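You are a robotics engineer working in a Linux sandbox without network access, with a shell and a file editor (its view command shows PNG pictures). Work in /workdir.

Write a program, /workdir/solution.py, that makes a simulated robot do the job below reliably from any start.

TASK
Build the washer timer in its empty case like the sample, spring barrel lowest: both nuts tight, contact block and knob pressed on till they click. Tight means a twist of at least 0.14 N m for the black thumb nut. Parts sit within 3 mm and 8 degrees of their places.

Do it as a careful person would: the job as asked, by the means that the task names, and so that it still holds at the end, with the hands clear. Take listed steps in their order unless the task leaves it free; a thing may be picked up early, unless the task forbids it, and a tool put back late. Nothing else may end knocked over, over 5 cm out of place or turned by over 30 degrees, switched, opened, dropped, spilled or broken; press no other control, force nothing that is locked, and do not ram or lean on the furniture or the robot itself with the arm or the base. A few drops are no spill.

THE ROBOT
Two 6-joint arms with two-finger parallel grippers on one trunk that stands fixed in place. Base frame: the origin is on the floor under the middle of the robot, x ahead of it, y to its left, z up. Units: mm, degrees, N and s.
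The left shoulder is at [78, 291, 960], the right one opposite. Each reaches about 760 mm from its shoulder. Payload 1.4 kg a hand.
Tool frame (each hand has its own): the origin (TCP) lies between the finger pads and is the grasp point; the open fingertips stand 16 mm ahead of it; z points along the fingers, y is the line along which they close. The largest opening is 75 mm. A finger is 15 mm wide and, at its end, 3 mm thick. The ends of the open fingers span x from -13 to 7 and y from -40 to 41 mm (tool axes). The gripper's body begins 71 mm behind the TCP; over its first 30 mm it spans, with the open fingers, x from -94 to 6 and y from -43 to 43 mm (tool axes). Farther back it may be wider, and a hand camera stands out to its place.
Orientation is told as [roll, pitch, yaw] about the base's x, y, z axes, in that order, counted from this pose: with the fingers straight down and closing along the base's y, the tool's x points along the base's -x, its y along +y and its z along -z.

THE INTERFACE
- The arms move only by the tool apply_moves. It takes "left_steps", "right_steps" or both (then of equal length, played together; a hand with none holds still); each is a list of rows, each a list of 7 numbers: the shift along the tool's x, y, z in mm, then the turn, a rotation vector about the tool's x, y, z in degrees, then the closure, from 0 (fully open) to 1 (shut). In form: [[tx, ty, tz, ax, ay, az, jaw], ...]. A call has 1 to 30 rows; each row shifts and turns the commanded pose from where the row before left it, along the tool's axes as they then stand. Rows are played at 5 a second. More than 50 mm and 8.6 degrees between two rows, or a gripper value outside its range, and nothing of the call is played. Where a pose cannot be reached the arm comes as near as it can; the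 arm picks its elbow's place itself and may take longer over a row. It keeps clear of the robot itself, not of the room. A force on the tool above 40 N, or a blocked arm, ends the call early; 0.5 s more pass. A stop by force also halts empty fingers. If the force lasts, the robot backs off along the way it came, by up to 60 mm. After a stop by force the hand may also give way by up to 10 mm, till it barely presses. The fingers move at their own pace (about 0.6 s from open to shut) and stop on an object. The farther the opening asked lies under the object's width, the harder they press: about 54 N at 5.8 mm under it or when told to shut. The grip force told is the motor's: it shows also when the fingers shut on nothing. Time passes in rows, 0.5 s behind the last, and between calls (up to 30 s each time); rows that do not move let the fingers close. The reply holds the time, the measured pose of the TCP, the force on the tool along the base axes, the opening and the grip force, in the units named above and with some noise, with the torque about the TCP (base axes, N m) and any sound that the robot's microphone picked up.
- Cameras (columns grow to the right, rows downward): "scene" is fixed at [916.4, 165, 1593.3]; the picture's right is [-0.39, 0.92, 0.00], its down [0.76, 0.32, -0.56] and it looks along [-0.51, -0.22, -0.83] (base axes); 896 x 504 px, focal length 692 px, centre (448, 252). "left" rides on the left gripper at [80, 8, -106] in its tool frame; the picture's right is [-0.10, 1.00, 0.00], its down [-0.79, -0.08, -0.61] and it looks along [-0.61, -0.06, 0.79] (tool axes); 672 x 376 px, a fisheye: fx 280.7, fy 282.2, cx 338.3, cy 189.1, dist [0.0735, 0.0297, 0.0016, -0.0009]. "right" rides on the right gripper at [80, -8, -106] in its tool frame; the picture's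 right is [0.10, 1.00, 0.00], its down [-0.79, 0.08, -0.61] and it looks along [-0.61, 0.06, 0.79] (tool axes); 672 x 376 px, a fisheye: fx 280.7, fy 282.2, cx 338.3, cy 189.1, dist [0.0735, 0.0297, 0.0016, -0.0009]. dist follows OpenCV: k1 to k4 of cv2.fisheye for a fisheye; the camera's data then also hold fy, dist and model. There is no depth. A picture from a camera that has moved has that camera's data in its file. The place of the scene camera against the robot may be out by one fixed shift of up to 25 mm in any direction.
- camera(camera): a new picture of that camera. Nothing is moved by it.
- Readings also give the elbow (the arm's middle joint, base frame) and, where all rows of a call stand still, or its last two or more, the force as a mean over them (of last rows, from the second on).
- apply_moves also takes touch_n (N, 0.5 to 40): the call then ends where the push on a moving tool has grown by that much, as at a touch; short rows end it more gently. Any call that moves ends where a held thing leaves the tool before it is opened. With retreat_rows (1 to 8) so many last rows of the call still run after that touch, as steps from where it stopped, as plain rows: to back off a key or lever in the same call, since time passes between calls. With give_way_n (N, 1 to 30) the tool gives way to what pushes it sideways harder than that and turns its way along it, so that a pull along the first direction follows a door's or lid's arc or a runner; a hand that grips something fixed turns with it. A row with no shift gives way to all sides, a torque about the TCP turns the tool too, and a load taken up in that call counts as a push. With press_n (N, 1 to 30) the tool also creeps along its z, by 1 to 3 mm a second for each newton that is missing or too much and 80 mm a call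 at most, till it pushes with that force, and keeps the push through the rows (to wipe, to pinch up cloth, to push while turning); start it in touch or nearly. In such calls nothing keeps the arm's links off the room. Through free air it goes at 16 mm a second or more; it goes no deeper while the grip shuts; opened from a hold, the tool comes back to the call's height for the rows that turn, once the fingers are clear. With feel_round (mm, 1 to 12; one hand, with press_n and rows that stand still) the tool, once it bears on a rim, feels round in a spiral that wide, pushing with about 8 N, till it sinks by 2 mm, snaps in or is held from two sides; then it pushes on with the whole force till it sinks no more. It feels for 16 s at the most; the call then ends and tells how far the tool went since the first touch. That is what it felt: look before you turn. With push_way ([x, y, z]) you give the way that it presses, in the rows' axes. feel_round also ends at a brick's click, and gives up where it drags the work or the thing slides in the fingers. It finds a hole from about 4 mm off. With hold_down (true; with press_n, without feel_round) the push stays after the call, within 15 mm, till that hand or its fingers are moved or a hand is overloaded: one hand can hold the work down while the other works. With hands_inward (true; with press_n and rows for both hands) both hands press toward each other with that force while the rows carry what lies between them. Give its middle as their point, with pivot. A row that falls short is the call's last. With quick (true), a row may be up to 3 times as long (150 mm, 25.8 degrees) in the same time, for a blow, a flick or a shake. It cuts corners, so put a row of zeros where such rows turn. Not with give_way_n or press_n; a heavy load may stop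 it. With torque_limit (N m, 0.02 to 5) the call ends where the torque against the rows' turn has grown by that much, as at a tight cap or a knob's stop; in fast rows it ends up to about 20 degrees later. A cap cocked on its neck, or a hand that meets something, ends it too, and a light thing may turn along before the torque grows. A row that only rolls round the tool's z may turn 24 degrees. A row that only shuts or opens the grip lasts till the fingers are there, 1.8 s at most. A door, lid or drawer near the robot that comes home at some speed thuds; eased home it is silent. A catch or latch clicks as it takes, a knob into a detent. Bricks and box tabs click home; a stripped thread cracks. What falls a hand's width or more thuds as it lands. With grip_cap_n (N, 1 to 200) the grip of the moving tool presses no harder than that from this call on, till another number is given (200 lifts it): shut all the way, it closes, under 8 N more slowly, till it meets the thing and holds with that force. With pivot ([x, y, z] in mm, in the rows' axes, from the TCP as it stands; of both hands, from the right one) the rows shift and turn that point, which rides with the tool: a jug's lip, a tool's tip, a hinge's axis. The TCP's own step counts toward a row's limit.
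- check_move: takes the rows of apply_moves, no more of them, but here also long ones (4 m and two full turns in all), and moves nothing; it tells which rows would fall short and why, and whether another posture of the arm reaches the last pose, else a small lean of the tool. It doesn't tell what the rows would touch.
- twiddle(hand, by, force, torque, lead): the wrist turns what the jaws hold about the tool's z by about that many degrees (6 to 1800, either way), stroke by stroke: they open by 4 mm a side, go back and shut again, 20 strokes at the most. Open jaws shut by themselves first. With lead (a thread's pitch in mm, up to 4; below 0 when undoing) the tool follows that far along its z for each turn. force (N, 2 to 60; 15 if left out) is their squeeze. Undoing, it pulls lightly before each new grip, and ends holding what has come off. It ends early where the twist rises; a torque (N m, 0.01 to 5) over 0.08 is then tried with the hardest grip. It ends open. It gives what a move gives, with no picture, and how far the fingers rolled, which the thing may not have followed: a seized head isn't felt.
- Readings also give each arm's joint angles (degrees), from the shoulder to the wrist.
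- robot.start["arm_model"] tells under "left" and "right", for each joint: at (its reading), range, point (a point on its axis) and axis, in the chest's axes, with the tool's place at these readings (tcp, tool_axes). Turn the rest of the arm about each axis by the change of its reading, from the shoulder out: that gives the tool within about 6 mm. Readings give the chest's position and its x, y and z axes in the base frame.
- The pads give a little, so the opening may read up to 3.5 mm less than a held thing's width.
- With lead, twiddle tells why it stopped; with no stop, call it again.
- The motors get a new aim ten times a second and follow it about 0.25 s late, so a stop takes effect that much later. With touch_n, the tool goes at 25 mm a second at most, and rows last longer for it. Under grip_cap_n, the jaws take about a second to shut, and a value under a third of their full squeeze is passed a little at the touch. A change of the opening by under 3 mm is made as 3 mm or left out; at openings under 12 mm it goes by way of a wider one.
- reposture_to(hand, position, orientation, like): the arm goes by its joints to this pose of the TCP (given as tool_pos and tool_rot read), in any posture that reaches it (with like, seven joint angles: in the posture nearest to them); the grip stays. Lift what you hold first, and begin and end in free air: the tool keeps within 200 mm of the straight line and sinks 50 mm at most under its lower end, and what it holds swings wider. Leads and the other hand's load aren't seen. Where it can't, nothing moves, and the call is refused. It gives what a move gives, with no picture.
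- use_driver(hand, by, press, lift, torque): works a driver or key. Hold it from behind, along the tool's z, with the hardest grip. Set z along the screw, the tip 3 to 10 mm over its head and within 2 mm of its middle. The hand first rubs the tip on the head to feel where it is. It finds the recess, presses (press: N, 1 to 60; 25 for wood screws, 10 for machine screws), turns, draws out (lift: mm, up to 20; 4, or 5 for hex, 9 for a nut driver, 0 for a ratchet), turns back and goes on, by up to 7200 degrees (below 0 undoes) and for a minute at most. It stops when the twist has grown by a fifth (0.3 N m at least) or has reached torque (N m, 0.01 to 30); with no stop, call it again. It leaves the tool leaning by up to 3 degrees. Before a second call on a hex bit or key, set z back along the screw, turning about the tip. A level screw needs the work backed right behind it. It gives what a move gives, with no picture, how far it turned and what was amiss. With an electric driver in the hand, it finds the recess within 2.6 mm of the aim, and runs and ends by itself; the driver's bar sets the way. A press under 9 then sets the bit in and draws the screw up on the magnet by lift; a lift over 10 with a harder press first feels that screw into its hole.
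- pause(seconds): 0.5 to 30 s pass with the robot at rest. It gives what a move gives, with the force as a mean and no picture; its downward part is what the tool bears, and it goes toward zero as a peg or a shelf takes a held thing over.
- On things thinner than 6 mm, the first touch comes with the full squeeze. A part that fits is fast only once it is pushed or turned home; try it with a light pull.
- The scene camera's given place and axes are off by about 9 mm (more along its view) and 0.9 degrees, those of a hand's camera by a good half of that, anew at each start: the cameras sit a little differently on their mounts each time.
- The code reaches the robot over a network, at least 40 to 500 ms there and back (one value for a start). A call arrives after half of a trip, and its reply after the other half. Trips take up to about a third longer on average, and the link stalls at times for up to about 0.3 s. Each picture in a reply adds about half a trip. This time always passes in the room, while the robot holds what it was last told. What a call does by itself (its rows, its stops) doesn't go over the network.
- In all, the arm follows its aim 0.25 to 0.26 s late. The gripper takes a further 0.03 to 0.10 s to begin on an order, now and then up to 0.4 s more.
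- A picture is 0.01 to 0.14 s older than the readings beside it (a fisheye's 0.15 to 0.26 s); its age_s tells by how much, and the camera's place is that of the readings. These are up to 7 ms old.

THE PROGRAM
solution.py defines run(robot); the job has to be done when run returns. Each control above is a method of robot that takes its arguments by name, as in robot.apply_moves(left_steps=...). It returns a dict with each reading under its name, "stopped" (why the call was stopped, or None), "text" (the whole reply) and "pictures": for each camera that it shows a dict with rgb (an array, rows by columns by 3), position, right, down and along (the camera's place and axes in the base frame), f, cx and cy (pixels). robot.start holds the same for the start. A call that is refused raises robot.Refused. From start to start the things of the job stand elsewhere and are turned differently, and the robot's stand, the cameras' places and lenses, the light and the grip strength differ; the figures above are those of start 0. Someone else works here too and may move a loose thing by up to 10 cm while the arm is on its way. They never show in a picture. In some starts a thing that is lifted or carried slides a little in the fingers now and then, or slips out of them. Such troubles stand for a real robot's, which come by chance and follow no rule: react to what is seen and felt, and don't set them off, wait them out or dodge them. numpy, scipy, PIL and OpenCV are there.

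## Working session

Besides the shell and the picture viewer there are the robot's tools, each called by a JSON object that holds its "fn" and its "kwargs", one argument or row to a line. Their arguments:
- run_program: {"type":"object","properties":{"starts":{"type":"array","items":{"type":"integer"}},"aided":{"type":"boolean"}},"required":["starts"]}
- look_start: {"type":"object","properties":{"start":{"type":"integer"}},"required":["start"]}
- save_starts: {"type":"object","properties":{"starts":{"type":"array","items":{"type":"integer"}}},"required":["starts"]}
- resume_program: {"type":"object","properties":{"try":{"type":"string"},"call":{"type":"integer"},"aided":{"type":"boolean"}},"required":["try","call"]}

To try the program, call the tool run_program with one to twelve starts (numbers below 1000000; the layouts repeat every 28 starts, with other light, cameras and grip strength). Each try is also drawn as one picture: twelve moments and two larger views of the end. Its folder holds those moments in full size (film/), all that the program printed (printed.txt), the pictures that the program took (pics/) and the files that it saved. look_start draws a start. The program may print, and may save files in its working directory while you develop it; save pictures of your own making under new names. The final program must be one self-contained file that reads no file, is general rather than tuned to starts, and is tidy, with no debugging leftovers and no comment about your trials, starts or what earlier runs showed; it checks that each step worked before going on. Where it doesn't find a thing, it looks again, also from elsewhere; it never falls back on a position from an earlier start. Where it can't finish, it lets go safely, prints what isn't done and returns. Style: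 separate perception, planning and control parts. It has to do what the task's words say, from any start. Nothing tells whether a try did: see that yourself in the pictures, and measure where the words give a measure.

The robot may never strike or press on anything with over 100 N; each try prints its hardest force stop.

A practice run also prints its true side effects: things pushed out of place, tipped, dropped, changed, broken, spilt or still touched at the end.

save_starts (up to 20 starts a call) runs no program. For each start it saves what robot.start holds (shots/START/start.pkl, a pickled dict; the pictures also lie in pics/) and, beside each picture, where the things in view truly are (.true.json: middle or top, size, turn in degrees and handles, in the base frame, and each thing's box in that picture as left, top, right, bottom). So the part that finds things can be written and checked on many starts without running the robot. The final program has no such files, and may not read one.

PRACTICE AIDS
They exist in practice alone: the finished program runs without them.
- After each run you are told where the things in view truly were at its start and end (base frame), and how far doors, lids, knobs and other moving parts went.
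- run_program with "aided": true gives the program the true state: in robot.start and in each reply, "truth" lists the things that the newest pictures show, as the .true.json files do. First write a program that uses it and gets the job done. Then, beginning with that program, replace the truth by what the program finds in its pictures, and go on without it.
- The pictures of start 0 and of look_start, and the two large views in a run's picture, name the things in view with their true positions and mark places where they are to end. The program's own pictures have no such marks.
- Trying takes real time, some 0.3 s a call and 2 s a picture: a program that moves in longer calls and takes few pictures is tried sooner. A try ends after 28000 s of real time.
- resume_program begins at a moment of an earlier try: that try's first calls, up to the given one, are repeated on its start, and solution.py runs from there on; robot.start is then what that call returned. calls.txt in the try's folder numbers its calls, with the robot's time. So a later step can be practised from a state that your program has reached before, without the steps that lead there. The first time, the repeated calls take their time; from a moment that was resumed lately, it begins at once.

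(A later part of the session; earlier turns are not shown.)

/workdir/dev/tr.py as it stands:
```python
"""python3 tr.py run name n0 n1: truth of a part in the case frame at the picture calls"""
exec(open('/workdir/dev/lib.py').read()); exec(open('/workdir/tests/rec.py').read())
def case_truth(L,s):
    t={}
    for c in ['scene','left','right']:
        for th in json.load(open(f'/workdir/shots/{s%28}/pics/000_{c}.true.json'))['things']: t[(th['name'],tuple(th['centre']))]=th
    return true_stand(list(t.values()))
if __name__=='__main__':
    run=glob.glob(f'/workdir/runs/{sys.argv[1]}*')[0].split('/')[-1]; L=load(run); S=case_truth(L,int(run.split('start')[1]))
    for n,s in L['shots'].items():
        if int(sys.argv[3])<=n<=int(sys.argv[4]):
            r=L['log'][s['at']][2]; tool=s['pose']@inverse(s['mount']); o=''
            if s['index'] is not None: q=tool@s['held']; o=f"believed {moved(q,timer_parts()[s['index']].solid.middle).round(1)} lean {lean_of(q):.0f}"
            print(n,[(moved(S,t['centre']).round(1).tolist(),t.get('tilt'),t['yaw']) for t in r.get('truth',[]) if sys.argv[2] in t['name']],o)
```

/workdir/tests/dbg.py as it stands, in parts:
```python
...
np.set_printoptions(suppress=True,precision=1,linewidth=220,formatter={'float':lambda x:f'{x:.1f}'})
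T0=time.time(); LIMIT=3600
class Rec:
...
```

{"fn": "run_program", "kwargs": {
  "starts": [126,138,117,133,135,112,113,114,120,129,131,136],
  "aided": true
}}

```text
start 126: the program ran to its end; ended at 1352 s after 670 calls; force stops 0; side effects: none; picture: runs/033_start126/film.png
truly, at the start (base frame, mm): spring barrel middle [566.0, -28.0, 746.0], turned -26.0 degrees; white gear middle [379.0, 159.0, 745.0], turned 115.0 degrees; yellow gear middle [468.0, 31.0, 745.0], turned 158.0 degrees; blue gear middle [361.0, 308.0, 744.0], turned 31.0 degrees; brass gear middle [467.0, 190.0, 743.0], turned -54.0 degrees; switch cam middle [384.0, 369.0, 739.0], turned 34.0 degrees; timer top plate middle [651.0, -105.0, 750.0], turned -45.0 degrees; contact block middle [448.0, 341.0, 744.0], turned -73.0 degrees; black thumb nut middle [348.0, 225.0, 744.0], turned -43.0 degrees; black thumb nut middle [692.0, 106.0, 744.0], turned -129.0 degrees; timer knob middle [410.0, 249.0, 747.0], turned 22.0 degrees
truly, at the end (base frame, mm): spring barrel middle [573.0, 123.0, 761.0], turned -35.0 degrees; white gear middle [620.0, 88.0, 762.0], turned 105.0 degrees; yellow gear middle [597.0, 91.0, 767.0], turned -162.0 degrees; blue gear middle [602.0, 116.0, 772.0], turned 0.0 degrees; brass gear middle [573.0, 123.0, 775.0], turned -64.0 degrees; switch cam middle [573.0, 123.0, 784.0], turned 4.0 degrees; timer top plate middle [588.0, 109.0, 793.0], turned -45.0 degrees; contact block middle [548.0, 98.0, 768.0], turned 135.0 degrees; black thumb nut middle [631.0, 65.0, 801.0], turned 108.0 degrees; black thumb nut middle [546.0, 150.0, 801.0], turned -148.0 degrees; timer knob middle [573.0, 123.0, 806.0], turned 30.0 degrees
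truly, parts that move: power strip switch turns from -12 (shut) to 12 (open) degrees: 12 at the start, 12 to 12 on the way, 12 at the end
670 the timer is built

start 138: the program ran to its end; ended at 1306 s after 743 calls; force stops 1, the hardest at 40 N; side effects: none; picture: runs/033_start138/film.png
truly, at the start (base frame, mm): spring barrel middle [239.0, -242.0, 746.0], turned 13.0 degrees; white gear middle [364.0, -271.0, 745.0], turned -139.0 degrees; yellow gear middle [305.0, -249.0, 745.0], turned -156.0 degrees; blue gear middle [263.0, -109.0, 745.0], turned 94.0 degrees; brass gear middle [291.0, -14.0, 740.0], turned -32.0 degrees; switch cam middle [200.0, -311.0, 742.0], turned -107.0 degrees; timer top plate middle [238.0, -585.0, 750.0], turned -89.0 degrees; contact block middle [256.0, -319.0, 744.0], turned 91.0 degrees; black thumb nut middle [198.0, -81.0, 741.0], turned -99.0 degrees; black thumb nut middle [294.0, -495.0, 744.0], turned 137.0 degrees; timer knob middle [408.0, -193.0, 747.0], turned 9.0 degrees; block battery middle [509.0, -380.0, 744.0], turned 80.0 degrees; block battery middle [509.0, -440.0, 744.0], turned 100.0 degrees; soldering gun plug middle [468.0, 226.0, 773.0], turned -99.0 degrees; power strip switch middle [500.0, 220.0, 765.0], turned to 12.0 degrees (shut -12.0, open 12.0); fan cord middle [573.0, -187.0, 742.0]
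truly, at the end (base frame, mm): spring barrel middle [342.0, -368.0, 761.0], turned 61.0 degrees; white gear middle [350.0, -427.0, 762.0], turned 123.0 degrees; yellow gear middle [337.0, -408.0, 767.0], turned 116.0 degrees; blue gear middle [357.0, -393.0, 772.0], turned -106.0 degrees; brass gear middle [342.0, -368.0, 775.0], turned -100.0 degrees; switch cam middle [342.0, -368.0, 784.0], turned -169.0 degrees; timer top plate middle [343.0, -391.0, 793.0], turned -90.0 degrees; contact block middle [307.0, -368.0, 768.0], turned 90.0 degrees; black thumb nut middle [193.0, -80.0, 741.0], turned -104.0 degrees; black thumb nut middle [294.0, -495.0, 744.0], turned 137.0 degrees; timer knob middle [408.0, -193.0, 747.0], turned 9.0 degrees; block battery middle [509.0, -440.0, 744.0], turned 100.0 degrees; block battery middle [509.0, -380.0, 744.0], turned 80.0 degrees
truly, parts that move: power strip switch turns from -12 (shut) to 12 (open) degrees: 12 at the start, 12 to 12 on the way, 12 at the end
39 the right arm did not get where it was sent
297 the fingers do not get round the thumb nut
369 the right arm did not get where it was sent
383 the thumb nut lies elsewhere
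414 the fingers do not get round the thumb nut
446 the fingers do not get round the thumb nut
480 the fingers do not get round the thumb nut
512 the fingers do not get round the thumb nut
544 the fingers do not get round the thumb nut
576 the fingers do not get round the thumb nut
610 the fingers do not get round the thumb nut
642 the fingers do not get round the thumb nut
674 the fingers do not get round the thumb nut
706 the fingers do not get round the thumb nut
740 the fingers do not get round the thumb nut
743 not done: thumb nut, thumb nut, knob

start 117: the program ran to its end; ended at 1480 s after 702 calls; force stops 0; side effects: tm plate is still touched; tm nut is still touched; picture: runs/033_start117/film.png
truly, at the start (base frame, mm): spring barrel middle [299.0, 292.0, 743.0], turned -45.0 degrees; white gear middle [391.0, 328.0, 742.0], turned -179.0 degrees; yellow gear middle [482.0, 90.0, 745.0], turned 3.0 degrees; blue gear middle [541.0, 6.0, 745.0], turned 16.0 degrees; brass gear middle [486.0, 204.0, 743.0], turned 129.0 degrees; switch cam middle [664.0, -26.0, 742.0], turned -104.0 degrees; timer top plate middle [687.0, -141.0, 750.0], turned -45.0 degrees; contact block middle [387.0, 94.0, 744.0], turned -91.0 degrees; black thumb nut middle [429.0, 168.0, 744.0], turned -80.0 degrees; black thumb nut middle [364.0, 159.0, 744.0], turned -27.0 degrees; timer knob middle [338.0, 256.0, 744.0], turned 140.0 degrees; soldering gun plug middle [278.0, 596.0, 773.0], turned -54.0 degrees; power strip switch middle [304.0, 615.0, 765.0], turned to 12.0 degrees (shut -12.0, open 12.0); soldering gun cord middle [318.0, 642.0, 758.0]; power strip middle [342.0, 643.0, 748.0], turned -54.0 degrees; fan cord middle [643.0,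 379.0, 742.0]
truly, at the end (base frame, mm): spring barrel middle [608.0, 88.0, 761.0], turned -137.0 degrees; white gear middle [656.0, 52.0, 762.0], turned 90.0 degrees; yellow gear middle [633.0, 56.0, 767.0], turned -3.0 degrees; blue gear middle [637.0, 81.0, 772.0], turned 26.0 degrees; brass gear middle [608.0, 88.0, 775.0], turned 119.0 degrees; switch cam middle [608.0, 88.0, 784.0], turned -113.0 degrees; timer top plate middle [623.0, 73.0, 793.0], turned -44.0 degrees; contact block middle [583.0, 63.0, 768.0], turned 135.0 degrees; black thumb nut middle [666.0, 30.0, 801.0], turned -10.0 degrees; black thumb nut middle [364.0, 159.0, 744.0], turned -27.0 degrees; timer knob middle [338.0, 256.0, 744.0], turned 140.0 degrees; block battery middle [777.0, 154.0, 744.0], turned 145.0 degrees; block battery middle [734.0, 197.0, 744.0], turned 125.0 degrees; dusting brush middle [889.0, 86.0, 741.0], turned 35.0 degrees; cartridge fuse middle [841.0, 217.0, 741.0], turned -25.0 degrees; cartridge fuse middle [798.0, 260.0, 741.0], turned -45.0 degrees
truly, parts that move: power strip switch turns from -12 (shut) to 12 (open) degrees: 12 at the start, 12 to 12 on the way, 12 at the end
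59 the white gear is not where it was seen
173 the left arm did not get where it was sent
189 the switch cam lies elsewhere
318 the left arm did not get where it was sent
355 the left arm did not get where it was sent
385 the top plate is not between the fingers
416 the left arm did not get where it was sent
Traceback (most recent call last):
  File "solution.py", line 2662, in run
    _run(REC)
    ~~~~^^^^^
  File "solution.py", line 2599, in run
    job.build()
    ~~~~~~~~~^^
  File "solution.py", line 2592, in build
    part.done = self.persist(14, self.advance, part, [])
                ~~~~~~~~~~~~^^^^^^^^^^^^^^^^^^^^^^^^^^^^
  File "solution.py", line 2421, in persist
    if step(*arguments):
       ~~~~^^^^^^^^^^^^
  File "solution.py", line 2578, in advance
    self.tighten(part)
    ~~~~~~~~~~~~^^^^^^
  File "solution.py", line 2564, in tighten
    hand.screw_down(nut, strokes)
    ~~~~~~~~~~~~~~~^^^^^^^^^^^^^^
  File "solution.py", line 2369, in screw_down
    twist = self.stroke(nut, strokes, angle)
  File "solution.py", line 2342, in stroke
    if arm.follow(arc[1:], free=False, quick=True):
       ~~~~~~~~~~^^^^^^^^^^^^^^^^^^^^^^^^^^^^^^^^^
  File "solution.py", line 1812, in follow
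    done = self.play([*aims, aims[-1]], **options)
  File "solution.py", line 1774, in play
    return all(self.send(self._rows(batch), batch[-1], **options) for batch in batches)
  File "solution.py", line 1774, in <genexpr>
    return all(self.send(self._rows(batch), batch[-1], **options) for batch in batches)
               ~~~~~~~~~^^^^^^^^^^^^^^^^^^^^^^^^^^^^^^^^^^^^^^^^^
  File "solution.py", line 1765, in send
    reply = self._ask("apply_moves", **{f"{self.side}_steps": rows}, **options)
  File "solution.py", line 1746, in _ask
    return getattr(self.robot, control)(**arguments)
           ~~~~~~~~~~~~~~~~~~~~~~~~~~~~^^^^^^^^^^^^^
  File "solution.py", line 2615, in call
    if time.time()-T0>LIMIT: raise RuntimeError('dev time limit')
                             ^^^^^^^^^^^^^^^^^^^^^^^^^^^^^^^^^^^^
RuntimeError: dev time limit

start 133: the program ran to its end; ended at 1193 s after 583 calls; force stops 0; side effects: none; picture: runs/033_start133/film.png
truly, at the start (base frame, mm): spring barrel middle [286.0, -174.0, 746.0], turned -3.0 degrees; white gear middle [413.0, -259.0, 745.0], turned -3.0 degrees; yellow gear middle [408.0, -188.0, 745.0], turned -21.0 degrees; blue gear middle [346.0, -290.0, 745.0], turned -58.0 degrees; brass gear middle [278.0, -12.0, 740.0], turned 76.0 degrees; switch cam middle [192.0, -439.0, 742.0], turned 91.0 degrees; timer top plate middle [236.0, -585.0, 750.0], turned -90.0 degrees; contact block middle [228.0, -102.0, 744.0], turned -128.0 degrees; black thumb nut middle [352.0, -484.0, 744.0], turned 62.0 degrees; black thumb nut middle [415.0, -382.0, 744.0], turned 113.0 degrees; timer knob middle [379.0, -46.0, 744.0], turned 19.0 degrees; soldering gun plug middle [468.0, 225.0, 773.0], turned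 -99.0 degrees; power strip switch middle [500.0, 220.0, 765.0], turned to 12.0 degrees (shut -12.0, open 12.0); soldering gun cord middle [529.0, 229.0, 758.0]; power strip middle [547.0, 213.0, 748.0], turned -99.0 degrees; block battery middle [508.0, -380.0, 744.0], turned 80.0 degrees
truly, at the end (base frame, mm): spring barrel middle [342.0, -368.0, 761.0], turned -73.0 degrees; white gear middle [350.0, -427.0, 762.0], turned -115.0 degrees; yellow gear middle [337.0, -408.0, 767.0], turned -96.0 degrees; blue gear middle [357.0, -393.0, 772.0], turned 122.0 degrees; brass gear middle [342.0, -368.0, 775.0], turned -4.0 degrees; switch cam middle [341.0, -368.0, 784.0], turned 91.0 degrees; timer top plate middle [342.0, -389.0, 793.0], turned -90.0 degrees; contact block middle [307.0, -368.0, 768.0], turned 89.0 degrees; black thumb nut middle [341.0, -330.0, 801.0], turned -143.0 degrees; black thumb nut middle [342.0, -450.0, 801.0], turned 106.0 degrees; timer knob middle [342.0, -368.0, 806.0], turned -53.0 degrees; block battery middle [508.0, -440.0, 744.0], turned 100.0 degrees
truly, parts that move: power strip switch turns from -12 (shut) to 12 (open) degrees: 12 at the start, 12 to 12 on the way, 12 at the end
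363 the thumb nut does not go on
494 the thumb nut lies elsewhere
583 the timer is built

start 135: the program ran to its end; ended at 1118 s after 513 calls; force stops 0; side effects: none; picture: runs/033_start135/film.png
truly, at the start (base frame, mm): spring barrel middle [293.0, -107.0, 746.0], turned -150.0 degrees; white gear middle [362.0, -61.0, 745.0], turned -24.0 degrees; yellow gear middle [377.0, -157.0, 745.0], turned -41.0 degrees; blue gear middle [441.0, -190.0, 745.0], turned -95.0 degrees; brass gear middle [297.0, 76.0, 740.0], turned -180.0 degrees; switch cam middle [285.0, -249.0, 742.0], turned -136.0 degrees; timer top plate middle [286.0, -485.0, 750.0], turned -90.0 degrees; contact block middle [428.0, 3.0, 744.0], turned 179.0 degrees; black thumb nut middle [234.0, -87.0, 744.0], turned -47.0 degrees; black thumb nut middle [298.0, -203.0, 744.0], turned 177.0 degrees; timer knob middle [252.0, -37.0, 747.0], turned -96.0 degrees; block battery middle [559.0, -340.0, 744.0], turned 100.0 degrees; block battery middle [559.0, -280.0, 744.0], turned 80.0 degrees; dusting brush middle [589.0, -468.0, 741.0], turned -10.0 degrees; cartridge fuse middle [648.0, -341.0, 741.0], turned -70.0 degrees; fan cord middle [623.0, -87.0, 742.0]
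truly, at the end (base frame, mm): spring barrel middle [392.0, -268.0, 761.0], turned 178.0 degrees; white gear middle [400.0, -326.0, 762.0], turned 26.0 degrees; yellow gear middle [387.0, -308.0, 767.0], turned -116.0 degrees; blue gear middle [407.0, -293.0, 772.0], turned 94.0 degrees; brass gear middle [392.0, -268.0, 775.0], turned 96.0 degrees; switch cam middle [392.0, -268.0, 784.0], turned 154.0 degrees; timer top plate middle [391.0, -289.0, 793.0], turned -90.0 degrees; contact block middle [357.0, -268.0, 768.0], turned 90.0 degrees; black thumb nut middle [392.0, -350.0, 801.0], turned -96.0 degrees; black thumb nut middle [392.0, -230.0, 801.0], turned 79.0 degrees; timer knob middle [392.0, -268.0, 806.0], turned 155.0 degrees
truly, parts that move: power strip switch turns from -12 (shut) to 12 (open) degrees: 12 at the start, 12 to 12 on the way, 12 at the end
37 the spring barrel lies elsewhere
513 the timer is built

start 112: the program ran to its end; ended at 1297 s after 663 calls; force stops 0; side effects: none; picture: runs/033_start112/film.png
truly, at the start (base frame, mm): spring barrel middle [315.0, 193.0, 743.0], turned 23.0 degrees; white gear middle [253.0, 128.0, 742.0], turned 133.0 degrees; yellow gear middle [368.0, 232.0, 742.0], turned -129.0 degrees; blue gear middle [370.0, 79.0, 745.0], turned 65.0 degrees; brass gear middle [473.0, -28.0, 743.0], turned -104.0 degrees; switch cam middle [378.0, 4.0, 742.0], turned 67.0 degrees; timer top plate middle [651.0, -247.0, 750.0], turned -45.0 degrees; contact block middle [456.0, 198.0, 744.0], turned -159.0 degrees; black thumb nut middle [506.0, -123.0, 744.0], turned 152.0 degrees; black thumb nut middle [622.0, -145.0, 744.0], turned 106.0 degrees; timer knob middle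 [460.0, 77.0, 747.0], turned -59.0 degrees; soldering gun plug middle [242.0, 490.0, 773.0], turned -54.0 degrees; fan cord middle [608.0, 273.0, 742.0]; power strip switch middle [268.0, 509.0, 765.0], turned to 12.0 degrees (shut -12.0, open 12.0); soldering gun cord middle [283.0, 536.0, 758.0]
truly, at the end (base frame, mm): spring barrel middle [572.0, -18.0, 761.0], turned -1.0 degrees; white gear middle [620.0, -54.0, 762.0], turned -17.0 degrees; yellow gear middle [597.0, -50.0, 767.0], turned -157.0 degrees; blue gear middle [601.0, -25.0, 772.0], turned 95.0 degrees; brass gear middle [573.0, -18.0, 775.0], turned -117.0 degrees; switch cam middle [573.0, -18.0, 784.0], turned 56.0 degrees; timer top plate middle [589.0, -33.0, 793.0], turned -45.0 degrees; contact block middle [548.0, -43.0, 768.0], turned 136.0 degrees; black thumb nut middle [631.0, -76.0, 801.0], turned -15.0 degrees; black thumb nut middle [546.0, 8.0, 801.0], turned 100.0 degrees; timer knob middle [573.0, -18.0, 806.0], turned -108.0 degrees; soldering gun plug middle [242.0, 490.0, 773.0], turned -54.0 degrees; soldering gun cord middle [283.0, 536.0, 758.0]; power strip middle [307.0, 537.0, 748.0], turned -54.0 degrees
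truly, parts that move: power strip switch turns from -12 (shut) to 12 (open) degrees: 12 at the start, 12 to 12 on the way, 12 at the end; red clip jaw turns from 0 (shut) to 28 (open) degrees: -0 at the start, -0 to -0 on the way, -0 at the end
269 the right hand finds no place to look from
663 the timer is built

start 113: the program ran to its end; ended at 1363 s after 650 calls; force stops 1, the hardest at 40 N; side effects: none; picture: runs/033_start113/film.png
truly, at the start (base frame, mm): spring barrel middle [449.0, 131.0, 746.0], turned 7.0 degrees; white gear middle [398.0, 96.0, 745.0], turned -29.0 degrees; yellow gear middle [444.0, -8.0, 745.0], turned -17.0 degrees; blue gear middle [304.0, 176.0, 744.0], turned 146.0 degrees; brass gear middle [288.0, 257.0, 740.0], turned -79.0 degrees; switch cam middle [333.0, 45.0, 742.0], turned 12.0 degrees; timer top plate middle [616.0, -211.0, 750.0], turned -45.0 degrees; contact block middle [514.0, -64.0, 744.0], turned 54.0 degrees; black thumb nut middle [267.0, 98.0, 744.0], turned -73.0 degrees; black thumb nut middle [575.0, -106.0, 744.0], turned -170.0 degrees; timer knob middle [398.0, 173.0, 747.0], turned -31.0 degrees; fan cord middle [572.0, 309.0, 742.0]
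truly, at the end (base frame, mm): spring barrel middle [538.0, 18.0, 761.0], turned -4.0 degrees; white gear middle [585.0, -19.0, 762.0], turned -29.0 degrees; yellow gear middle [562.0, -14.0, 767.0], turned -18.0 degrees; blue gear middle [566.0, 11.0, 772.0], turned -173.0 degrees; brass gear middle [538.0, 18.0, 775.0], turned -45.0 degrees; switch cam middle [538.0, 17.0, 784.0], turned 21.0 degrees; timer top plate middle [553.0, 3.0, 793.0], turned -45.0 degrees; contact block middle [513.0, -8.0, 768.0], turned 135.0 degrees; black thumb nut middle [595.0, -41.0, 801.0], turned 168.0 degrees; black thumb nut middle [511.0, 44.0, 801.0], turned 81.0 degrees; timer knob middle [537.0, 17.0, 806.0], turned -60.0 degrees; soldering gun plug middle [207.0, 526.0, 773.0], turned -54.0 degrees; power strip switch middle [233.0, 544.0, 765.0], turned to 12.0 degrees (shut -12.0, open 12.0); soldering gun cord middle [247.0, 571.0, 758.0]; power strip middle [271.0, 573.0, 748.0], turned -54.0 degrees; red analogue probe middle [387.0, 647.0, 784.0], turned -116.0 degrees
truly, parts that move: power strip switch turns from -12 (shut) to 12 (open) degrees: 12 at the start, 12 to 12 on the way, 12 at the end
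650 the timer is built

start 114: the program ran to its end; ended at 1234 s after 586 calls; force stops 0; side effects: none; picture: runs/033_start114/film.png
truly, at the start (base frame, mm): spring barrel middle [461.0, 232.0, 746.0], turned 158.0 degrees; white gear middle [322.0, 353.0, 742.0], turned 125.0 degrees; yellow gear middle [255.0, 240.0, 745.0], turned 0.0 degrees; blue gear middle [423.0, 183.0, 745.0], turned 134.0 degrees; brass gear middle [346.0, 234.0, 743.0], turned -31.0 degrees; switch cam middle [550.0, 30.0, 742.0], turned 27.0 degrees; timer top plate middle [616.0, -70.0, 750.0], turned -45.0 degrees; contact block middle [518.0, 75.0, 744.0], turned -142.0 degrees; black thumb nut middle [448.0, 89.0, 744.0], turned 132.0 degrees; black thumb nut middle [481.0, 18.0, 744.0], turned -2.0 degrees; timer knob middle [294.0, 306.0, 746.0], turned -167.0 degrees; fan cord middle [572.0, 450.0, 742.0]; soldering gun plug middle [207.0, 667.0, 773.0], turned -54.0 degrees
truly, at the end (base frame, mm): spring barrel middle [537.0, 158.0, 761.0], turned 136.0 degrees; white gear middle [585.0, 123.0, 762.0], turned 31.0 degrees; yellow gear middle [562.0, 127.0, 767.0], turned -88.0 degrees; blue gear middle [566.0, 151.0, 772.0], turned 105.0 degrees; brass gear middle [537.0, 158.0, 775.0], turned -39.0 degrees; switch cam middle [537.0, 158.0, 784.0], turned -2.0 degrees; timer top plate middle [553.0, 144.0, 793.0], turned -45.0 degrees; contact block middle [513.0, 134.0, 768.0], turned 134.0 degrees; black thumb nut middle [595.0, 101.0, 801.0], turned 91.0 degrees; black thumb nut middle [510.0, 185.0, 801.0], turned -35.0 degrees; timer knob middle [537.0, 159.0, 806.0], turned 129.0 degrees; soldering gun plug middle [207.0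, 667.0, 773.0], turned -54.0 degrees; power strip switch middle [233.0, 686.0, 765.0], turned to 12.0 degrees (shut -12.0, open 12.0); soldering gun cord middle [247.0, 712.0, 758.0]; power strip middle [271.0, 714.0, 748.0], turned -54.0 degrees
truly, parts that move: power strip switch turns from -12 (shut) to 12 (open) degrees: 12 at the start, 12 to 12 on the way, 12 at the end
586 the timer is built

start 120: the program ran to its end; ended at 1119 s after 535 calls; force stops 0; side effects: none; picture: runs/033_start120/film.png
truly, at the start (base frame, mm): spring barrel middle [285.0, 53.0, 743.0], turned -148.0 degrees; white gear middle [300.0, -183.0, 745.0], turned 106.0 degrees; yellow gear middle [465.0, -319.0, 745.0], turned -88.0 degrees; blue gear middle [354.0, -41.0, 745.0], turned 92.0 degrees; brass gear middle [386.0, -170.0, 743.0], turned 123.0 degrees; switch cam middle [375.0, 52.0, 739.0], turned 178.0 degrees; timer top plate middle [286.0, -485.0, 750.0], turned -90.0 degrees; contact block middle [273.0, -369.0, 744.0], turned 131.0 degrees; black thumb nut middle [238.0, -455.0, 744.0], turned -111.0 degrees; black thumb nut middle [398.0, -388.0, 744.0], turned -170.0 degrees; timer knob middle [318.0, -307.0, 747.0], turned -158.0 degrees; block battery middle [558.0, -340.0, 744.0], turned 100.0 degrees; block battery middle [558.0, -280.0, 744.0], turned 80.0 degrees; dusting brush middle [589.0, -468.0, 741.0], turned -10.0 degrees; cartridge fuse middle [648.0, -341.0, 741.0], turned -70.0 degrees; cartridge fuse middle [648.0, -280.0, 741.0], turned -90.0 degrees
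truly, at the end (base frame, mm): spring barrel middle [392.0, -268.0, 761.0], turned 172.0 degrees; white gear middle [400.0, -326.0, 762.0], turned 166.0 degrees; yellow gear middle [387.0, -308.0, 767.0], turned -136.0 degrees; blue gear middle [407.0, -293.0, 772.0], turned 48.0 degrees; brass gear middle [392.0, -268.0, 775.0], turned 93.0 degrees; switch cam middle [391.0, -268.0, 784.0], turned 135.0 degrees; timer top plate middle [392.0, -290.0, 793.0], turned -90.0 degrees; contact block middle [357.0, -268.0, 768.0], turned 90.0 degrees; black thumb nut middle [392.0, -230.0, 801.0], turned 155.0 degrees; black thumb nut middle [392.0, -350.0, 801.0], turned -156.0 degrees; timer knob middle [392.0, -268.0, 806.0], turned 153.0 degrees
truly, parts that move: power strip switch turns from -12 (shut) to 12 (open) degrees: 12 at the start, 12 to 12 on the way, 12 at the end
144 the switch cam lies elsewhere
535 the timer is built

start 129: the program ran to its end; ended at 1163 s after 505 calls; force stops 0; side effects: none; picture: runs/033_start129/film.png
truly, at the start (base frame, mm): spring barrel middle [388.0, -156.0, 746.0], turned 52.0 degrees; white gear middle [453.0, 14.0, 745.0], turned 160.0 degrees; yellow gear middle [488.0, 306.0, 742.0], turned 91.0 degrees; blue gear middle [403.0, 106.0, 745.0], turned -22.0 degrees; brass gear middle [514.0, 66.0, 743.0], turned 90.0 degrees; switch cam middle [366.0, 193.0, 742.0], turned 38.0 degrees; timer top plate middle [386.0, -285.0, 750.0], turned -90.0 degrees; contact block middle [558.0, 171.0, 744.0], turned -121.0 degrees; black thumb nut middle [399.0, -75.0, 744.0], turned 106.0 degrees; black thumb nut middle [386.0, -2.0, 744.0], turned 87.0 degrees; timer knob middle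 [447.0, 251.0, 744.0], turned 129.0 degrees; soldering gun plug middle [618.0, 525.0, 773.0], turned -99.0 degrees; block battery middle [658.0, -140.0, 744.0], turned 100.0 degrees; block battery middle [659.0, -80.0, 744.0], turned 80.0 degrees; power strip switch middle [650.0, 520.0, 765.0], turned to 12.0 degrees (shut -12.0, open 12.0)
truly, at the end (base frame, mm): spring barrel middle [492.0, -68.0, 761.0], turned 52.0 degrees; white gear middle [500.0, -127.0, 762.0], turned -107.0 degrees; yellow gear middle [487.0, -107.0, 767.0], turned 60.0 degrees; blue gear middle [507.0, -93.0, 772.0], turned -28.0 degrees; brass gear middle [492.0, -68.0, 775.0], turned 61.0 degrees; switch cam middle [492.0, -68.0, 784.0], turned 17.0 degrees; timer top plate middle [492.0, -90.0, 793.0], turned -90.0 degrees; contact block middle [457.0, -68.0, 768.0], turned 90.0 degrees; black thumb nut middle [492.0, -150.0, 801.0], turned 34.0 degrees; black thumb nut middle [492.0, -30.0, 801.0], turned 17.0 degrees; timer knob middle [492.0, -68.0, 806.0], turned 79.0 degrees
truly, parts that move: power strip switch turns from -12 (shut) to 12 (open) degrees: 12 at the start, 12 to 12 on the way, 12 at the end
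505 the timer is built

start 131: the program ran to its end; ended at 1061 s after 509 calls; force stops 0; side effects: none; picture: runs/033_start131/film.png
truly, at the start (base frame, mm): spring barrel middle [433.0, 24.0, 746.0], turned 154.0 degrees; white gear middle [494.0, 260.0, 742.0], turned 108.0 degrees; yellow gear middle [496.0, 88.0, 745.0], turned -165.0 degrees; blue gear middle [510.0, 21.0, 745.0], turned -139.0 degrees; brass gear middle [551.0, 195.0, 743.0], turned -16.0 degrees; switch cam middle [449.0, -188.0, 742.0], turned 60.0 degrees; timer top plate middle [386.0, -285.0, 750.0], turned -90.0 degrees; contact block middle [370.0, -146.0, 744.0], turned 5.0 degrees; black thumb nut middle [369.0, -65.0, 744.0], turned -3.0 degrees; black thumb nut middle [333.0, 39.0, 744.0], turned -31.0 degrees; timer knob middle [371.0, 261.0, 744.0], turned 34.0 degrees; soldering gun plug middle [618.0, 525.0, 773.0], turned -99.0 degrees
truly, at the end (base frame, mm): spring barrel middle [492.0, -69.0, 761.0], turned 145.0 degrees; white gear middle [500.0, -127.0, 762.0], turned 39.0 degrees; yellow gear middle [487.0, -108.0, 767.0], turned -175.0 degrees; blue gear middle [507.0, -93.0, 772.0], turned -138.0 degrees; brass gear middle [492.0, -68.0, 775.0], turned -58.0 degrees; switch cam middle [492.0, -68.0, 784.0], turned -10.0 degrees; timer top plate middle [493.0, -91.0, 793.0], turned -90.0 degrees; contact block middle [457.0, -68.0, 768.0], turned 90.0 degrees; black thumb nut middle [492.0, -150.0, 801.0], turned -89.0 degrees; black thumb nut middle [492.0, -30.0, 801.0], turned -118.0 degrees; timer knob middle [492.0, -68.0, 806.0], turned -36.0 degrees
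truly, parts that move: power strip switch turns from -12 (shut) to 12 (open) degrees: 12 at the start, 12 to 12 on the way, 12 at the end
509 the timer is built

start 136: the program ran to its end; ended at 1120 s after 511 calls; force stops 0; side effects: none; picture: runs/033_start136/film.png
truly, at the start (base frame, mm): spring barrel middle [435.0, 53.0, 743.0], turned 65.0 degrees; white gear middle [297.0, -190.0, 745.0], turned -118.0 degrees; yellow gear middle [263.0, -47.0, 745.0], turned -164.0 degrees; blue gear middle [390.0, -50.0, 745.0], turned 107.0 degrees; brass gear middle [463.0, -127.0, 743.0], turned -47.0 degrees; switch cam middle [356.0, -172.0, 742.0], turned -7.0 degrees; timer top plate middle [286.0, -485.0, 750.0], turned -90.0 degrees; contact block middle [361.0, -120.0, 744.0], turned 146.0 degrees; black thumb nut middle [400.0, -189.0, 744.0], turned 95.0 degrees; black thumb nut middle [272.0, -270.0, 744.0], turned 160.0 degrees; timer knob middle [296.0, 79.0, 744.0], turned 89.0 degrees; block battery middle [558.0, -280.0, 744.0], turned 80.0 degrees; block battery middle [558.0, -340.0, 744.0], turned 100.0 degrees; cartridge fuse middle [648.0, -280.0, 741.0], turned -90.0 degrees; cartridge fuse middle [648.0, -341.0, 741.0], turned -70.0 degrees; dusting brush middle [589.0, -468.0, 741.0], turned -10.0 degrees
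truly, at the end (base frame, mm): spring barrel middle [392.0, -268.0, 761.0], turned 85.0 degrees; white gear middle [400.0, -327.0, 762.0], turned -78.0 degrees; yellow gear middle [387.0, -308.0, 767.0], turned 64.0 degrees; blue gear middle [407.0, -293.0, 772.0], turned -25.0 degrees; brass gear middle [392.0, -268.0, 775.0], turned -87.0 degrees; switch cam middle [392.0, -268.0, 784.0], turned -27.0 degrees; timer top plate middle [392.0, -290.0, 793.0], turned -90.0 degrees; contact block middle [357.0, -268.0, 768.0], turned 90.0 degrees; black thumb nut middle [392.0, -230.0, 801.0], turned -43.0 degrees; black thumb nut middle [392.0, -350.0, 801.0], turned 149.0 degrees; timer knob middle [392.0, -268.0, 806.0], turned -11.0 degrees
truly, parts that move: power strip switch turns from -12 (shut) to 12 (open) degrees: 12 at the start, 12 to 12 on the way, 12 at the end
37 the spring barrel lies elsewhere
511 the timer is built
```

```bash
cd /workdir && sed -i 's/LIMIT=3600/LIMIT=5400/' tests/dbg.py && grep -v "cam [0-9r]" runs/033_start138/notes.txt | awk -F'|' '$1>=262 && $1<=450' | cut -c1-190 | head -150
```

```text
262|597    held 0.84/260 [0.0 -0.1 -0.2 -0.1 0.0 -0.0]
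262|597   hover [1.9 -1.1 4.5 -0.2 -0.1 -0.1]
263|600   peck [-0.4 1.0 -5.9 -0.2 -0.2 -0.1] [0.2 -0.4 0.0]
264|602   lowered [-0.3 0.6 0.3 0.2 0.2 0.1]
267|607   check 0.87/230 height -0.2 lean 3 ray 0.84 0.9 0.9 0.8 0.7 0.9 0.4 0.4
267|607 checkpoint thumb nut
267|607 == thumb nut right 10 [-144.0 308.0 -3.0] -30/30 [0.0 -60.0 56.7] -30/30 12.0
269|616    sight 0.55 [0.0 1.0 0.0]
269|616    stance 0.65 lean 180
269|616    fit 0.71/59 sink 0.7 [0.3 -0.4 -0.0] [-143.7 308.6 -3.0] lean 0 ray -0.99
271|619    fit 0.57/61 sink 0.8 [0.3 0.2 0.3] [-143.9 308.9 -3.1] lean 0 ray -1.00
272|622   deepen 3.6
273|623   deepen 3.9
275|625    fit 0.57/60 sink 0.8 [-0.0 0.2 -0.1] [-144.6 308.9 -3.1] lean 0 ray -0.99
275|625   at grip: ahead 2.1 aside -0.1 deep -4.3 open 52
278|628    fit 0.52/61 sink 0.8 [1.1 -0.1 0.1] [-143.9 309.0 -3.1] lean 0 ray -1.00
279|631   deepen 3.7
280|632   deepen 4.1
282|633    fit 0.60/68 sink 0.8 [-0.3 -0.1 -0.1] [-145.0 308.7 -3.1] lean 0 ray -1.00
282|633   at grip: ahead -1.5 aside -0.3 deep -4.5 open 52
285|637    fit 0.54/63 sink 0.8 [2.0 0.1 0.1] [-144.5 309.2 -3.1] lean 0 ray -1.00
286|640   deepen 3.9
287|641   deepen 4.1
289|642    fit 0.63/70 sink 0.8 [0.4 -0.3 0.3] [-144.8 308.7 -3.1] lean 0 ray -1.00
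289|642   at grip: ahead -0.8 aside -0.8 deep -4.2 open 52
292|646    fit 0.58/60 sink 0.8 [1.2 0.1 0.6] [-144.2 308.9 -3.0] lean 0 ray -1.00
293|649   deepen 3.5
294|650   deepen 3.7
296|651    fit 0.59/66 sink 0.8 [-0.1 -0.1 -0.0] [-144.6 308.6 -3.1] lean 0 ray -1.00
296|651   at grip: ahead 0.0 aside 0.4 deep -4.0 open 52
297|654 >> the fingers do not get round the thumb nut
299|657 == thumb nut right 10 [-143.7 308.6 -3.0] -30/-30 [0.0 -60.0 56.7] -30/-100 12.0
301|664    sight 0.58 [-1.0 0.0 0.0]
301|664    stance 0.63 lean 180
301|664    fit 0.73/77 sink 0.8 [0.2 -0.3 -0.0] [-144.5 308.4 -3.0] lean 0 ray -1.00
303|667    fit 0.48/62 sink 0.9 [0.2 0.4 0.1] [-143.5 308.6 -3.0] lean 0 ray -1.00
304|670   deepen 3.3
305|671   deepen 3.2
307|672    fit 0.45/66 sink 0.9 [-0.6 0.3 0.4] [-143.6 309.0 -3.1] lean 0 ray -1.00
307|672   at grip: ahead -0.4 aside -2.9 deep -2.9 open 52
309|677   shut 18.6 45.0
313|686      steady 0.36 slid 0.47
313|686    held 0.47/44 [-1.6 0.1 4.9 -0.0 -0.9 0.0]
315|688      steady 0.51 slid 0.56
315|688    held 0.51/43 [-0.2 0.2 0.1 -0.0 -0.0 0.0]
315|688   hover [1.5 0.4 3.7 -0.1 -0.4 -0.0]
317|692   peck [-0.0 -0.1 2.6 -0.3 -0.5 -1.8] [0.1 -0.1 0.0]
320|696      steady 0.59 slid 0.61
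320|696    held 0.59/45 [0.2 0.1 0.0 -0.0 0.0 0.0]
320|696   hover [3.0 2.2 4.1 0.4 -0.2 -0.2]
322|700   peck [-0.4 -1.1 2.0 -0.2 -0.8 -2.2] [0.5 -0.3 0.0]
325|703      steady 0.43 slid 0.55
325|703    held 0.55/43 [-0.1 -0.1 3.4 0.0 -0.1 -0.0]
325|703   hover [1.1 -0.1 8.3 -0.0 -0.1 -0.0]
327|708   peck [-0.4 -2.0 7.8 -0.3 0.2 0.0] [1.5 -0.2 0.0]
330|711      steady 0.54 slid 0.55
330|711    held 0.54/43 [-0.0 -0.1 0.0 0.0 -0.0 -0.0]
330|711   hover [1.1 0.0 7.5 -0.1 0.2 -0.0]
332|716   peck [0.1 -1.1 7.3 -0.2 0.2 -0.1] [1.9 -0.8 0.0]
335|719      steady 0.55 slid 0.57
335|719    held 0.55/43 [0.0 -0.0 -0.0 0.0 0.0 -0.0]
335|719   hover [1.4 0.3 7.0 -0.2 -0.0 -0.1]
337|723   peck [-0.8 0.9 6.6 -0.9 -0.4 -3.0] [1.5 -1.1 0.0]
340|727      steady 0.57 slid 0.58
340|727    held 0.57/44 [-0.1 0.1 0.0 -0.0 -0.0 0.0]
340|727   hover [1.5 0.2 7.2 0.1 -0.1 -0.3]
342|731   peck [1.3 1.2 9.7 1.4 1.5 -1.5] [1.4 0.1 0.0]
345|735      steady 0.53 slid 0.54
345|735    held 0.53/44 [-0.0 0.0 -0.0 -0.0 0.0 0.0]
345|735   hover [1.6 1.1 8.0 0.7 0.6 -0.7]
347|739   peck [1.3 -3.1 9.8 -0.0 1.3 0.9] [2.5 -0.8 0.0]
350|743      steady 0.55 slid 0.55
350|743    held 0.55/43 [0.1 0.0 -0.0 -0.0 0.0 0.0]
350|743   hover [1.2 0.0 8.5 -0.1 0.7 0.7]
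352|747   peck [0.4 0.9 10.2 -0.5 1.3 -0.4] [2.8 -0.7 0.0]
355|751      steady 0.56 slid 0.59
355|751    held 0.56/39 [-0.0 0.0 0.0 -0.0 -0.0 0.0]
355|751   hover [0.0 -1.2 9.0 -0.4 0.7 -0.1]
357|755   peck [-1.2 1.0 8.8 -0.6 0.6 -1.9] [1.7 -1.0 0.0]
360|759      steady 0.53 slid 0.55
360|759    held 0.53/40 [-0.0 0.0 -0.0 -0.0 0.0 0.0]
360|759   hover [-0.8 -1.5 7.4 -0.4 -0.0 -0.6]
362|763   peck [-1.4 -1.4 7.8 -0.4 0.1 -1.2] [2.2 -1.6 0.0]
365|766      steady 0.50 slid 0.51
365|766    held 0.50/43 [0.0 -0.0 -0.0 0.0 0.0 -0.0]
365|766   hover [1.1 0.6 6.1 0.3 -0.5 -0.3]
367|771   peck [0.2 0.8 7.2 -0.4 -0.1 -1.0] [2.4 -2.1 0.0]
369|774   !! stopped in row 4 (right hand): the force on the tool passed its limit at 40 N (the readings are from after the stop); the commanded pose is now the measured one
369|774   short [0.1 0.8 -0.7 0.1 -0.1 -0.5]
369|774 >> the right arm did not get where it was sent
373|782      steady 0.31 slid 0.56
373|782    held 0.56/48 [0.5 0.3 -6.0 -0.1 0.3 0.0]
375|786   deepen 2.1
376|787   deepen 1.9
377|789   lowered [-5.8 -0.8 2.7 -1.2 2.6 -0.6]
381|796 == thumb nut right 12 [-149.0 310.9 -3.0] -25/-1 [0.0 -60.0 56.7] -25/90 12.0
383|802    sight 0.43 [0.0 0.0 0.0]
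383|802    stance 0.56 lean 180
383|802    fit 1.00/41 sink 0.7 [-0.2 -0.0 -0.0] [-149.2 310.9 9.0] lean 180 ray -1.00
383|802 >> the thumb nut lies elsewhere
384|804 == thumb nut right 50 [-149.2 310.9 9.0] -35/-1 [-0.0 254.1 13.8] 45/90 12.0
386|807    sight 0.55 [1.0 0.0 0.0]
386|807    stance 0.51 lean 180
386|807    fit 0.97/35 sink 0.7 [-1.5 -0.4 -0.0] [-149.7 310.5 9.0] lean 180 ray -1.00
388|810    fit 1.00/41 sink 0.8 [0.6 -0.1 0.1] [-149.4 310.5 9.0] lean 180 ray -1.00
389|813   deepen 7.1
390|814   deepen 7.4
392|815    fit 0.98/41 sink 0.8 [-0.8 -0.6 -0.0] [-150.5 309.7 9.1] lean 180 ray -1.00
392|815   at grip: ahead 1.6 aside 0.5 deep -7.2 open 52
395|819    fit 1.00/41 sink 0.7 [1.4 0.3 0.2] [-149.1 310.6 9.0] lean 180 ray -1.00
396|822   deepen 6.8
397|823   deepen 7.0
399|824    fit 1.00/41 sink 0.7 [-1.2 -0.4 0.2] [-150.4 310.4 9.1] lean 180 ray -1.00
399|824   at grip: ahead 4.4 aside 3.7 deep -6.9 open 52
402|828    fit 1.00/41 sink 0.7 [1.1 -0.4 0.4] [-149.5 310.1 9.0] lean 180 ray -1.00
403|831   deepen 7.2
404|832   deepen 7.4
406|834    fit 1.00/41 sink 0.7 [-0.9 0.7 0.2] [-150.6 310.2 9.1] lean 180 ray -1.00
406|834   at grip: ahead -0.1 aside 0.8 deep -7.0 open 52
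409|837    fit 1.00/41 sink 0.7 [1.0 -0.1 0.3] [-149.7 310.5 9.0] lean 180 ray -1.00
410|840   deepen 6.9
411|841   deepen 7.3
413|842    fit 1.00/41 sink 0.7 [-0.7 -0.2 0.5] [-150.7 310.1 9.1] lean 180 ray -1.00
413|842   at grip: ahead 2.9 aside 2.5 deep -7.1 open 52
414|845 >> the fingers do not get round the thumb nut
416|848 == thumb nut right 51 [-149.7 310.5 9.0] -35/29 [-0.0 254.1 13.8] 45/90 12.0
418|852    sight 0.47 [1.0 1.0 0.0]
418|852    stance 0.42 lean 180
418|852    fit 0.85/27 sink 0.7 [-1.2 -0.5 -0.0] [-149.8 311.0 9.0] lean 180 ray -0.99
420|855    fit 1.00/41 sink 0.7 [0.8 -0.1 0.3] [-149.8 310.7 9.0] lean 180 ray -1.00
421|857   deepen 7.5
422|859   deepen 7.9
424|860    fit 1.00/41 sink 0.7 [-0.4 -0.4 0.2] [-150.9 310.3 9.1] lean 180 ray -1.00
424|860   at grip: ahead 0.2 aside -0.1 deep -8.0 open 52
427|864    fit 1.00/41 sink 0.8 [1.9 0.5 0.1] [-149.5 310.4 9.1] lean 180 ray -1.00
428|866   deepen 7.5
429|868   deepen 8.0
431|869    fit 1.00/41 sink 0.7 [-0.8 -0.4 0.3] [-151.0 310.2 9.1] lean 180 ray -1.00
431|869   at grip: ahead -0.1 aside -0.2 deep -8.2 open 52
434|873    fit 1.00/41 sink 0.8 [2.1 0.5 -0.0] [-149.7 310.7 9.0] lean 180 ray -1.00
435|875   deepen 7.6
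436|877   deepen 8.2
438|878    fit 1.00/41 sink 0.7 [-0.4 -0.8 0.3] [-151.1 310.0 9.1] lean 180 ray -1.00
438|878   at grip: ahead 0.2 aside 0.2 deep -8.1 open 52
441|882    fit 1.00/41 sink 0.8 [1.9 1.2 -0.2] [-150.2 311.0 9.1] lean 180 ray -1.00
442|884   deepen 7.5
443|886   deepen 7.9
445|887    fit 0.95/41 sink 0.7 [0.1 -0.7 -0.0] [-151.0 310.0 9.1] lean 180 ray -1.00
445|887   at grip: ahead 1.2 aside 0.7 deep -8.5 open 52
446|889 >> the fingers do not get round the thumb nut
```

```bash
cd /workdir && grep -E "==|>>|short|survey|!!" runs/033_start117/notes.txt | cut -c1-220 | head -80
```

```text
34|74 survey sprin[-75.0 387.0 -3.0]0.74 white[15.0 346.0 -3.0]0.59 yello[-88.0 114.0 0.0]0.76 blue [-106.0 12.0 0.0]0.76 brass[-4.0 191.0 0.0]0.81 switc[-42.0 -98.0 0.0]0.60 conta[-143.0 173.0 6.0]0.46 top p[-107.0 -193
35|109 == spring barrel left 4 [-75.0 387.0 -3.0] 25/20 [0.0 22.0 15.0] 25/-70 12.0
57|142 == white gear left 6 [15.0 346.0 -3.0] 40/-70 [8.1 -36.5 16.9] 40/-70 12.0
59|150 >> the white gear is not where it was seen
76|186 survey white[15.0 410.0 -3.0]0.41 yello[-88.0 114.0 0.0]0.76 blue [-105.0 13.0 0.0]0.75 brass[-4.0 191.0 0.0]0.78 switc[-41.0 -98.0 0.0]0.64 conta[-142.0 172.0 6.0]0.48 top p[-108.0 -194.0 10.0]0.28 thumb[-70.0 20
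77|222 == white gear left 7 [15.0 410.0 -3.0] 40/20 [8.1 -36.5 16.9] 40/-70 12.0
96|252 == yellow gear left 7 [-88.0 114.0 0.0] 35/-70 [-5.5 -17.5 21.9] 35/-70 12.0
125|299 == blue gear left 10 [-105.0 13.0 0.0] 35/-80 [15.3 -3.0 26.9] 35/-70 12.0
146|331 == brass gear left 4 [-4.0 191.0 0.0] 30/-60 [0.0 22.0 31.8] 30/-70 12.0
166|361 == switch cam left 15 [-41.0 -98.0 0.0] 46/-75 [0.0 22.0 41.7] 46/-75 4.5
169|374   short [0.1 3.9 0.0 0.2 0.1 0.1]
171|376   short [-0.1 -3.0 0.0 0.5 -0.1 -0.2]
173|378   short [0.0 4.2 0.0 1.3 0.1 -0.1]
173|378 >> the left arm did not get where it was sent
177|395 == switch cam PULL right 17 [-41.0 -98.0 0.0] 47/0 [-111.0 0.0 0.0]
189|422 >> the switch cam lies elsewhere
190|424 == switch cam right 12 [-64.4 -103.5 0.0] 50/10 [0.0 22.0 41.7] 50/-10 12.0
218|468   short [0.1 1.4 -2.7 1.9 -0.0 0.0]
224|485 == contact block left 18 [-142.4 171.6 6.0] 45/-50 [-35.0 22.0 15.0] -45/-180 12.0
262|548   !! heard: snap stopped in row 3 (left hand): the arm was blocked; the commanded pose is now the measured one
285|592 survey top p[-107.0 -194.0 10.0]0.27 thumb[-122.0 245.0 0.0]0.60 thumb[-70.0 205.0 0.0]0.54 knob[-72.0 335.0 -3.0]0.50
285|592 == top plate right 18 [-107.1 -193.7 10.0] 48/-75 [-10.0 130.0 0.0] 48/5 12.0
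308|648 == top plate left 5 [-8.1 132.7 0.0] 30/-10 [0.0 0.0 52.7] 30/-90 12.0
318|666   !! stopped in row 5 (left hand): the held thing left the tool; the commanded pose is now the measured one
318|666   short [0.3 0.3 -0.4 0.1 -0.1 0.2]
318|666 >> the left arm did not get where it was sent
338|702 survey top p[-4.0 134.0 0.0]0.37 thumb[-122.0 246.0 0.0]0.58 thumb[-70.0 206.0 0.0]0.56 knob[-73.0 335.0 -3.0]0.63
339|737 == top plate left 6 [-4.0 134.0 0.0] 40/-9 [0.0 0.0 52.7] 40/-90 12.0
355|771   !! stopped in row 6 (left hand): the held thing left the tool; the commanded pose is now the measured one
355|771   short [-2.4 16.6 -33.0 10.2 -39.1 -54.5]
355|771 >> the left arm did not get where it was sent
375|806 survey top p[-3.0 112.0 10.0]0.27 thumb[-70.0 206.0 0.0]0.54 thumb[-122.0 246.0 0.0]0.41 knob[-74.0 334.0 -3.0]0.61
376|842 == top plate left 8 [-3.0 112.0 10.0] 20/-12 [0.0 0.0 52.7] 20/-90 12.0
385|860   !! stopped in row 1 (left hand): the held thing left the tool; the commanded pose is now the measured one
385|860 >> the top plate is not between the fingers
405|898 survey top p[1.0 108.0 0.0]0.44 thumb[-122.0 246.0 0.0]0.60 thumb[-70.0 205.0 0.0]0.53 knob[-72.0 334.0 -3.0]0.51
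406|934 == top plate left 10 [1.0 108.0 0.0] 20/-6 [0.0 0.0 52.7] 20/-90 12.0
416|951   !! stopped in row 8 (left hand): the held thing left the tool; the commanded pose is now the measured one
416|951   short [-0.1 0.2 -0.8 0.7 0.3 0.1]
416|951 >> the left arm did not get where it was sent
436|988 survey top p[-13.0 111.0 0.0]0.32 thumb[-70.0 206.0 0.0]0.59 thumb[-122.0 246.0 0.0]0.59 knob[-73.0 335.0 -3.0]0.70
437|1023 == top plate left 10 [-13.0 111.0 0.0] 5/-171 [-10.0 130.0 0.0] 5/-175 12.0
459|1065 == top plate left 9 [-10.9 131.9 0.0] 35/-10 [0.0 0.0 52.7] 35/-90 12.0
483|1113 == thumb nut left 7 [-70.0 206.0 0.0] 43/-70 [0.0 -60.0 56.7] 43/-70 12.0
523|1182   short [-0.2 1.1 -2.7 1.8 0.4 0.4]
546|1218   !! left hand out of reach, approached as far as the arm can: row 1 (row 1: the arm is stretched; short by 0.0 mm and 4.0 degrees)
589|1290   !! left hand out of reach, approached as far as the arm can: row 1 (row 1: the arm is stretched; short by 0.0 mm and 3.0 degrees)
649|1392   !! left hand out of reach, approached as far as the arm can: row 1 (row 1: the arm is stretched; short by 0.0 mm and 3.0 degrees)
```

```bash
cd /workdir/dev && python3 show.py 033_start138 269 275 325 383 392 --part 8 --half 60 --scale 4 --cols 3 --plain 2>&1 | tail -3; ls ../runs/033_start138/film | head -20; python3 tr.py 033_start138 "thumb nut" 268 392 | head -60
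```

```text
00_0s.png
01_38s.png
02_98s.png
03_142s.png
04_241s.png
05_317s.png
06_450s.png
07_557s.png
08_763s.png
09_1046s.png
10_1160s.png
11_1306s.png
269 [([-146.1, 309.3, 3.0], 0, -99.0), ([-50.1, -104.7, 6.0], 0, 137.0)] 
271 [([-146.1, 309.3, 3.0], 0, -99.0), ([-50.1, -104.7, 6.0], 0, 137.0)] 
275 [([-146.1, 309.3, 3.0], 0, -99.0), ([-50.1, -104.7, 6.0], 0, 137.0)] 
278 [([-146.1, 309.3, 3.0], 0, -99.0), ([-50.1, -104.7, 6.0], 0, 137.0)] 
282 [([-146.1, 309.3, 3.0], 0, -99.0), ([-50.1, -104.7, 6.0], 0, 137.0)] 
285 [([-146.1, 309.3, 3.0], 0, -99.0), ([-50.1, -104.7, 6.0], 0, 137.0)] 
289 [([-146.1, 309.3, 3.0], 0, -99.0), ([-50.1, -104.7, 6.0], 0, 137.0)] 
292 [([-146.1, 309.3, 3.0], 0, -99.0), ([-50.1, -104.7, 6.0], 0, 137.0)] 
296 [([-146.1, 309.3, 3.0], 0, -99.0), ([-50.1, -104.7, 6.0], 0, 137.0)] 
301 [([-146.1, 309.3, 3.0], 0, -99.0), ([-50.1, -104.7, 6.0], 0, 137.0)] 
303 [([-146.1, 309.3, 3.0], 0, -99.0), ([-50.1, -104.7, 6.0], 0, 137.0)] 
307 [([-146.1, 309.3, 3.0], 0, -99.0), ([-50.1, -104.7, 6.0], 0, 137.0)] 
313 [([-2.1, -59.7, 98.0], 0, -173.0), ([-50.1, -104.7, 6.0], 0, 137.0)] believed [ -0.4 -62.6  96.5] lean 0
315 [([-2.1, -60.7, 72.0], 1, -173.0), ([-50.1, -104.7, 6.0], 0, 137.0)] believed [ -0.  -61.7  75.6] lean 0
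320 [([-1.1, -62.7, 72.0], 1, -173.0), ([-50.1, -104.7, 6.0], 0, 137.0)] believed [  1.6 -63.1  76. ] lean 0
325 [([-2.1, -59.7, 73.0], 1, -173.0), ([-50.1, -104.7, 6.0], 0, 137.0)] believed [ -0.3 -61.1  76.9] lean 0
330 [([-2.1, -60.7, 72.0], 1, -173.0), ([-50.1, -104.7, 6.0], 0, 137.0)] believed [ -0.1 -61.2  79.5] lean 0
335 [([-2.1, -60.7, 72.0], 1, -173.0), ([-50.1, -104.7, 6.0], 0, 137.0)] believed [  0.2 -61.4  79. ] lean 0
340 [([-2.1, -60.7, 71.0], 1, -174.0), ([-50.1, -104.7, 6.0], 0, 137.0)] believed [ -0.2 -61.6  79.2] lean 0
345 [([-1.1, -60.7, 72.0], 2, -174.0), ([-50.1, -104.7, 6.0], 0, 137.0)] believed [  0.7 -61.8  80.1] lean 1
350 [([-2.1, -60.7, 73.0], 2, -173.0), ([-50.1, -104.7, 6.0], 0, 137.0)] believed [ -0.2 -61.2  80.5] lean 1
355 [([-3.1, -59.7, 73.0], 2, -174.0), ([-50.1, -104.7, 6.0], 0, 137.0)] believed [ -1.2 -60.   81. ] lean 1
360 [([-4.1, -58.7, 72.0], 1, -174.0), ([-50.1, -104.7, 6.0], 0, 137.0)] believed [ -1.3 -59.   79.4] lean 0
365 [([-2.1, -60.7, 71.0], 1, -174.0), ([-50.1, -104.7, 6.0], 0, 137.0)] believed [  0.4 -61.2  78.2] lean 1
373 [([-121.1, 311.3, 29.0], 1, -103.0), ([-50.1, -104.7, 6.0], 0, 137.0)] believed [-119.6  310.4   36.9] lean 1
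383 [([-151.1, 310.3, 3.0], 0, -104.0), ([-50.1, -104.7, 6.0], 0, 137.0)] 
386 [([-151.1, 310.3, 3.0], 0, -104.0), ([-50.1, -104.7, 6.0], 0, 137.0)] 
388 [([-151.1, 310.3, 3.0], 0, -104.0), ([-50.1, -104.7, 6.0], 0, 137.0)] 
392 [([-151.1, 310.3, 3.0], 0, -104.0), ([-50.1, -104.7, 6.0], 0, 137.0)] 
```

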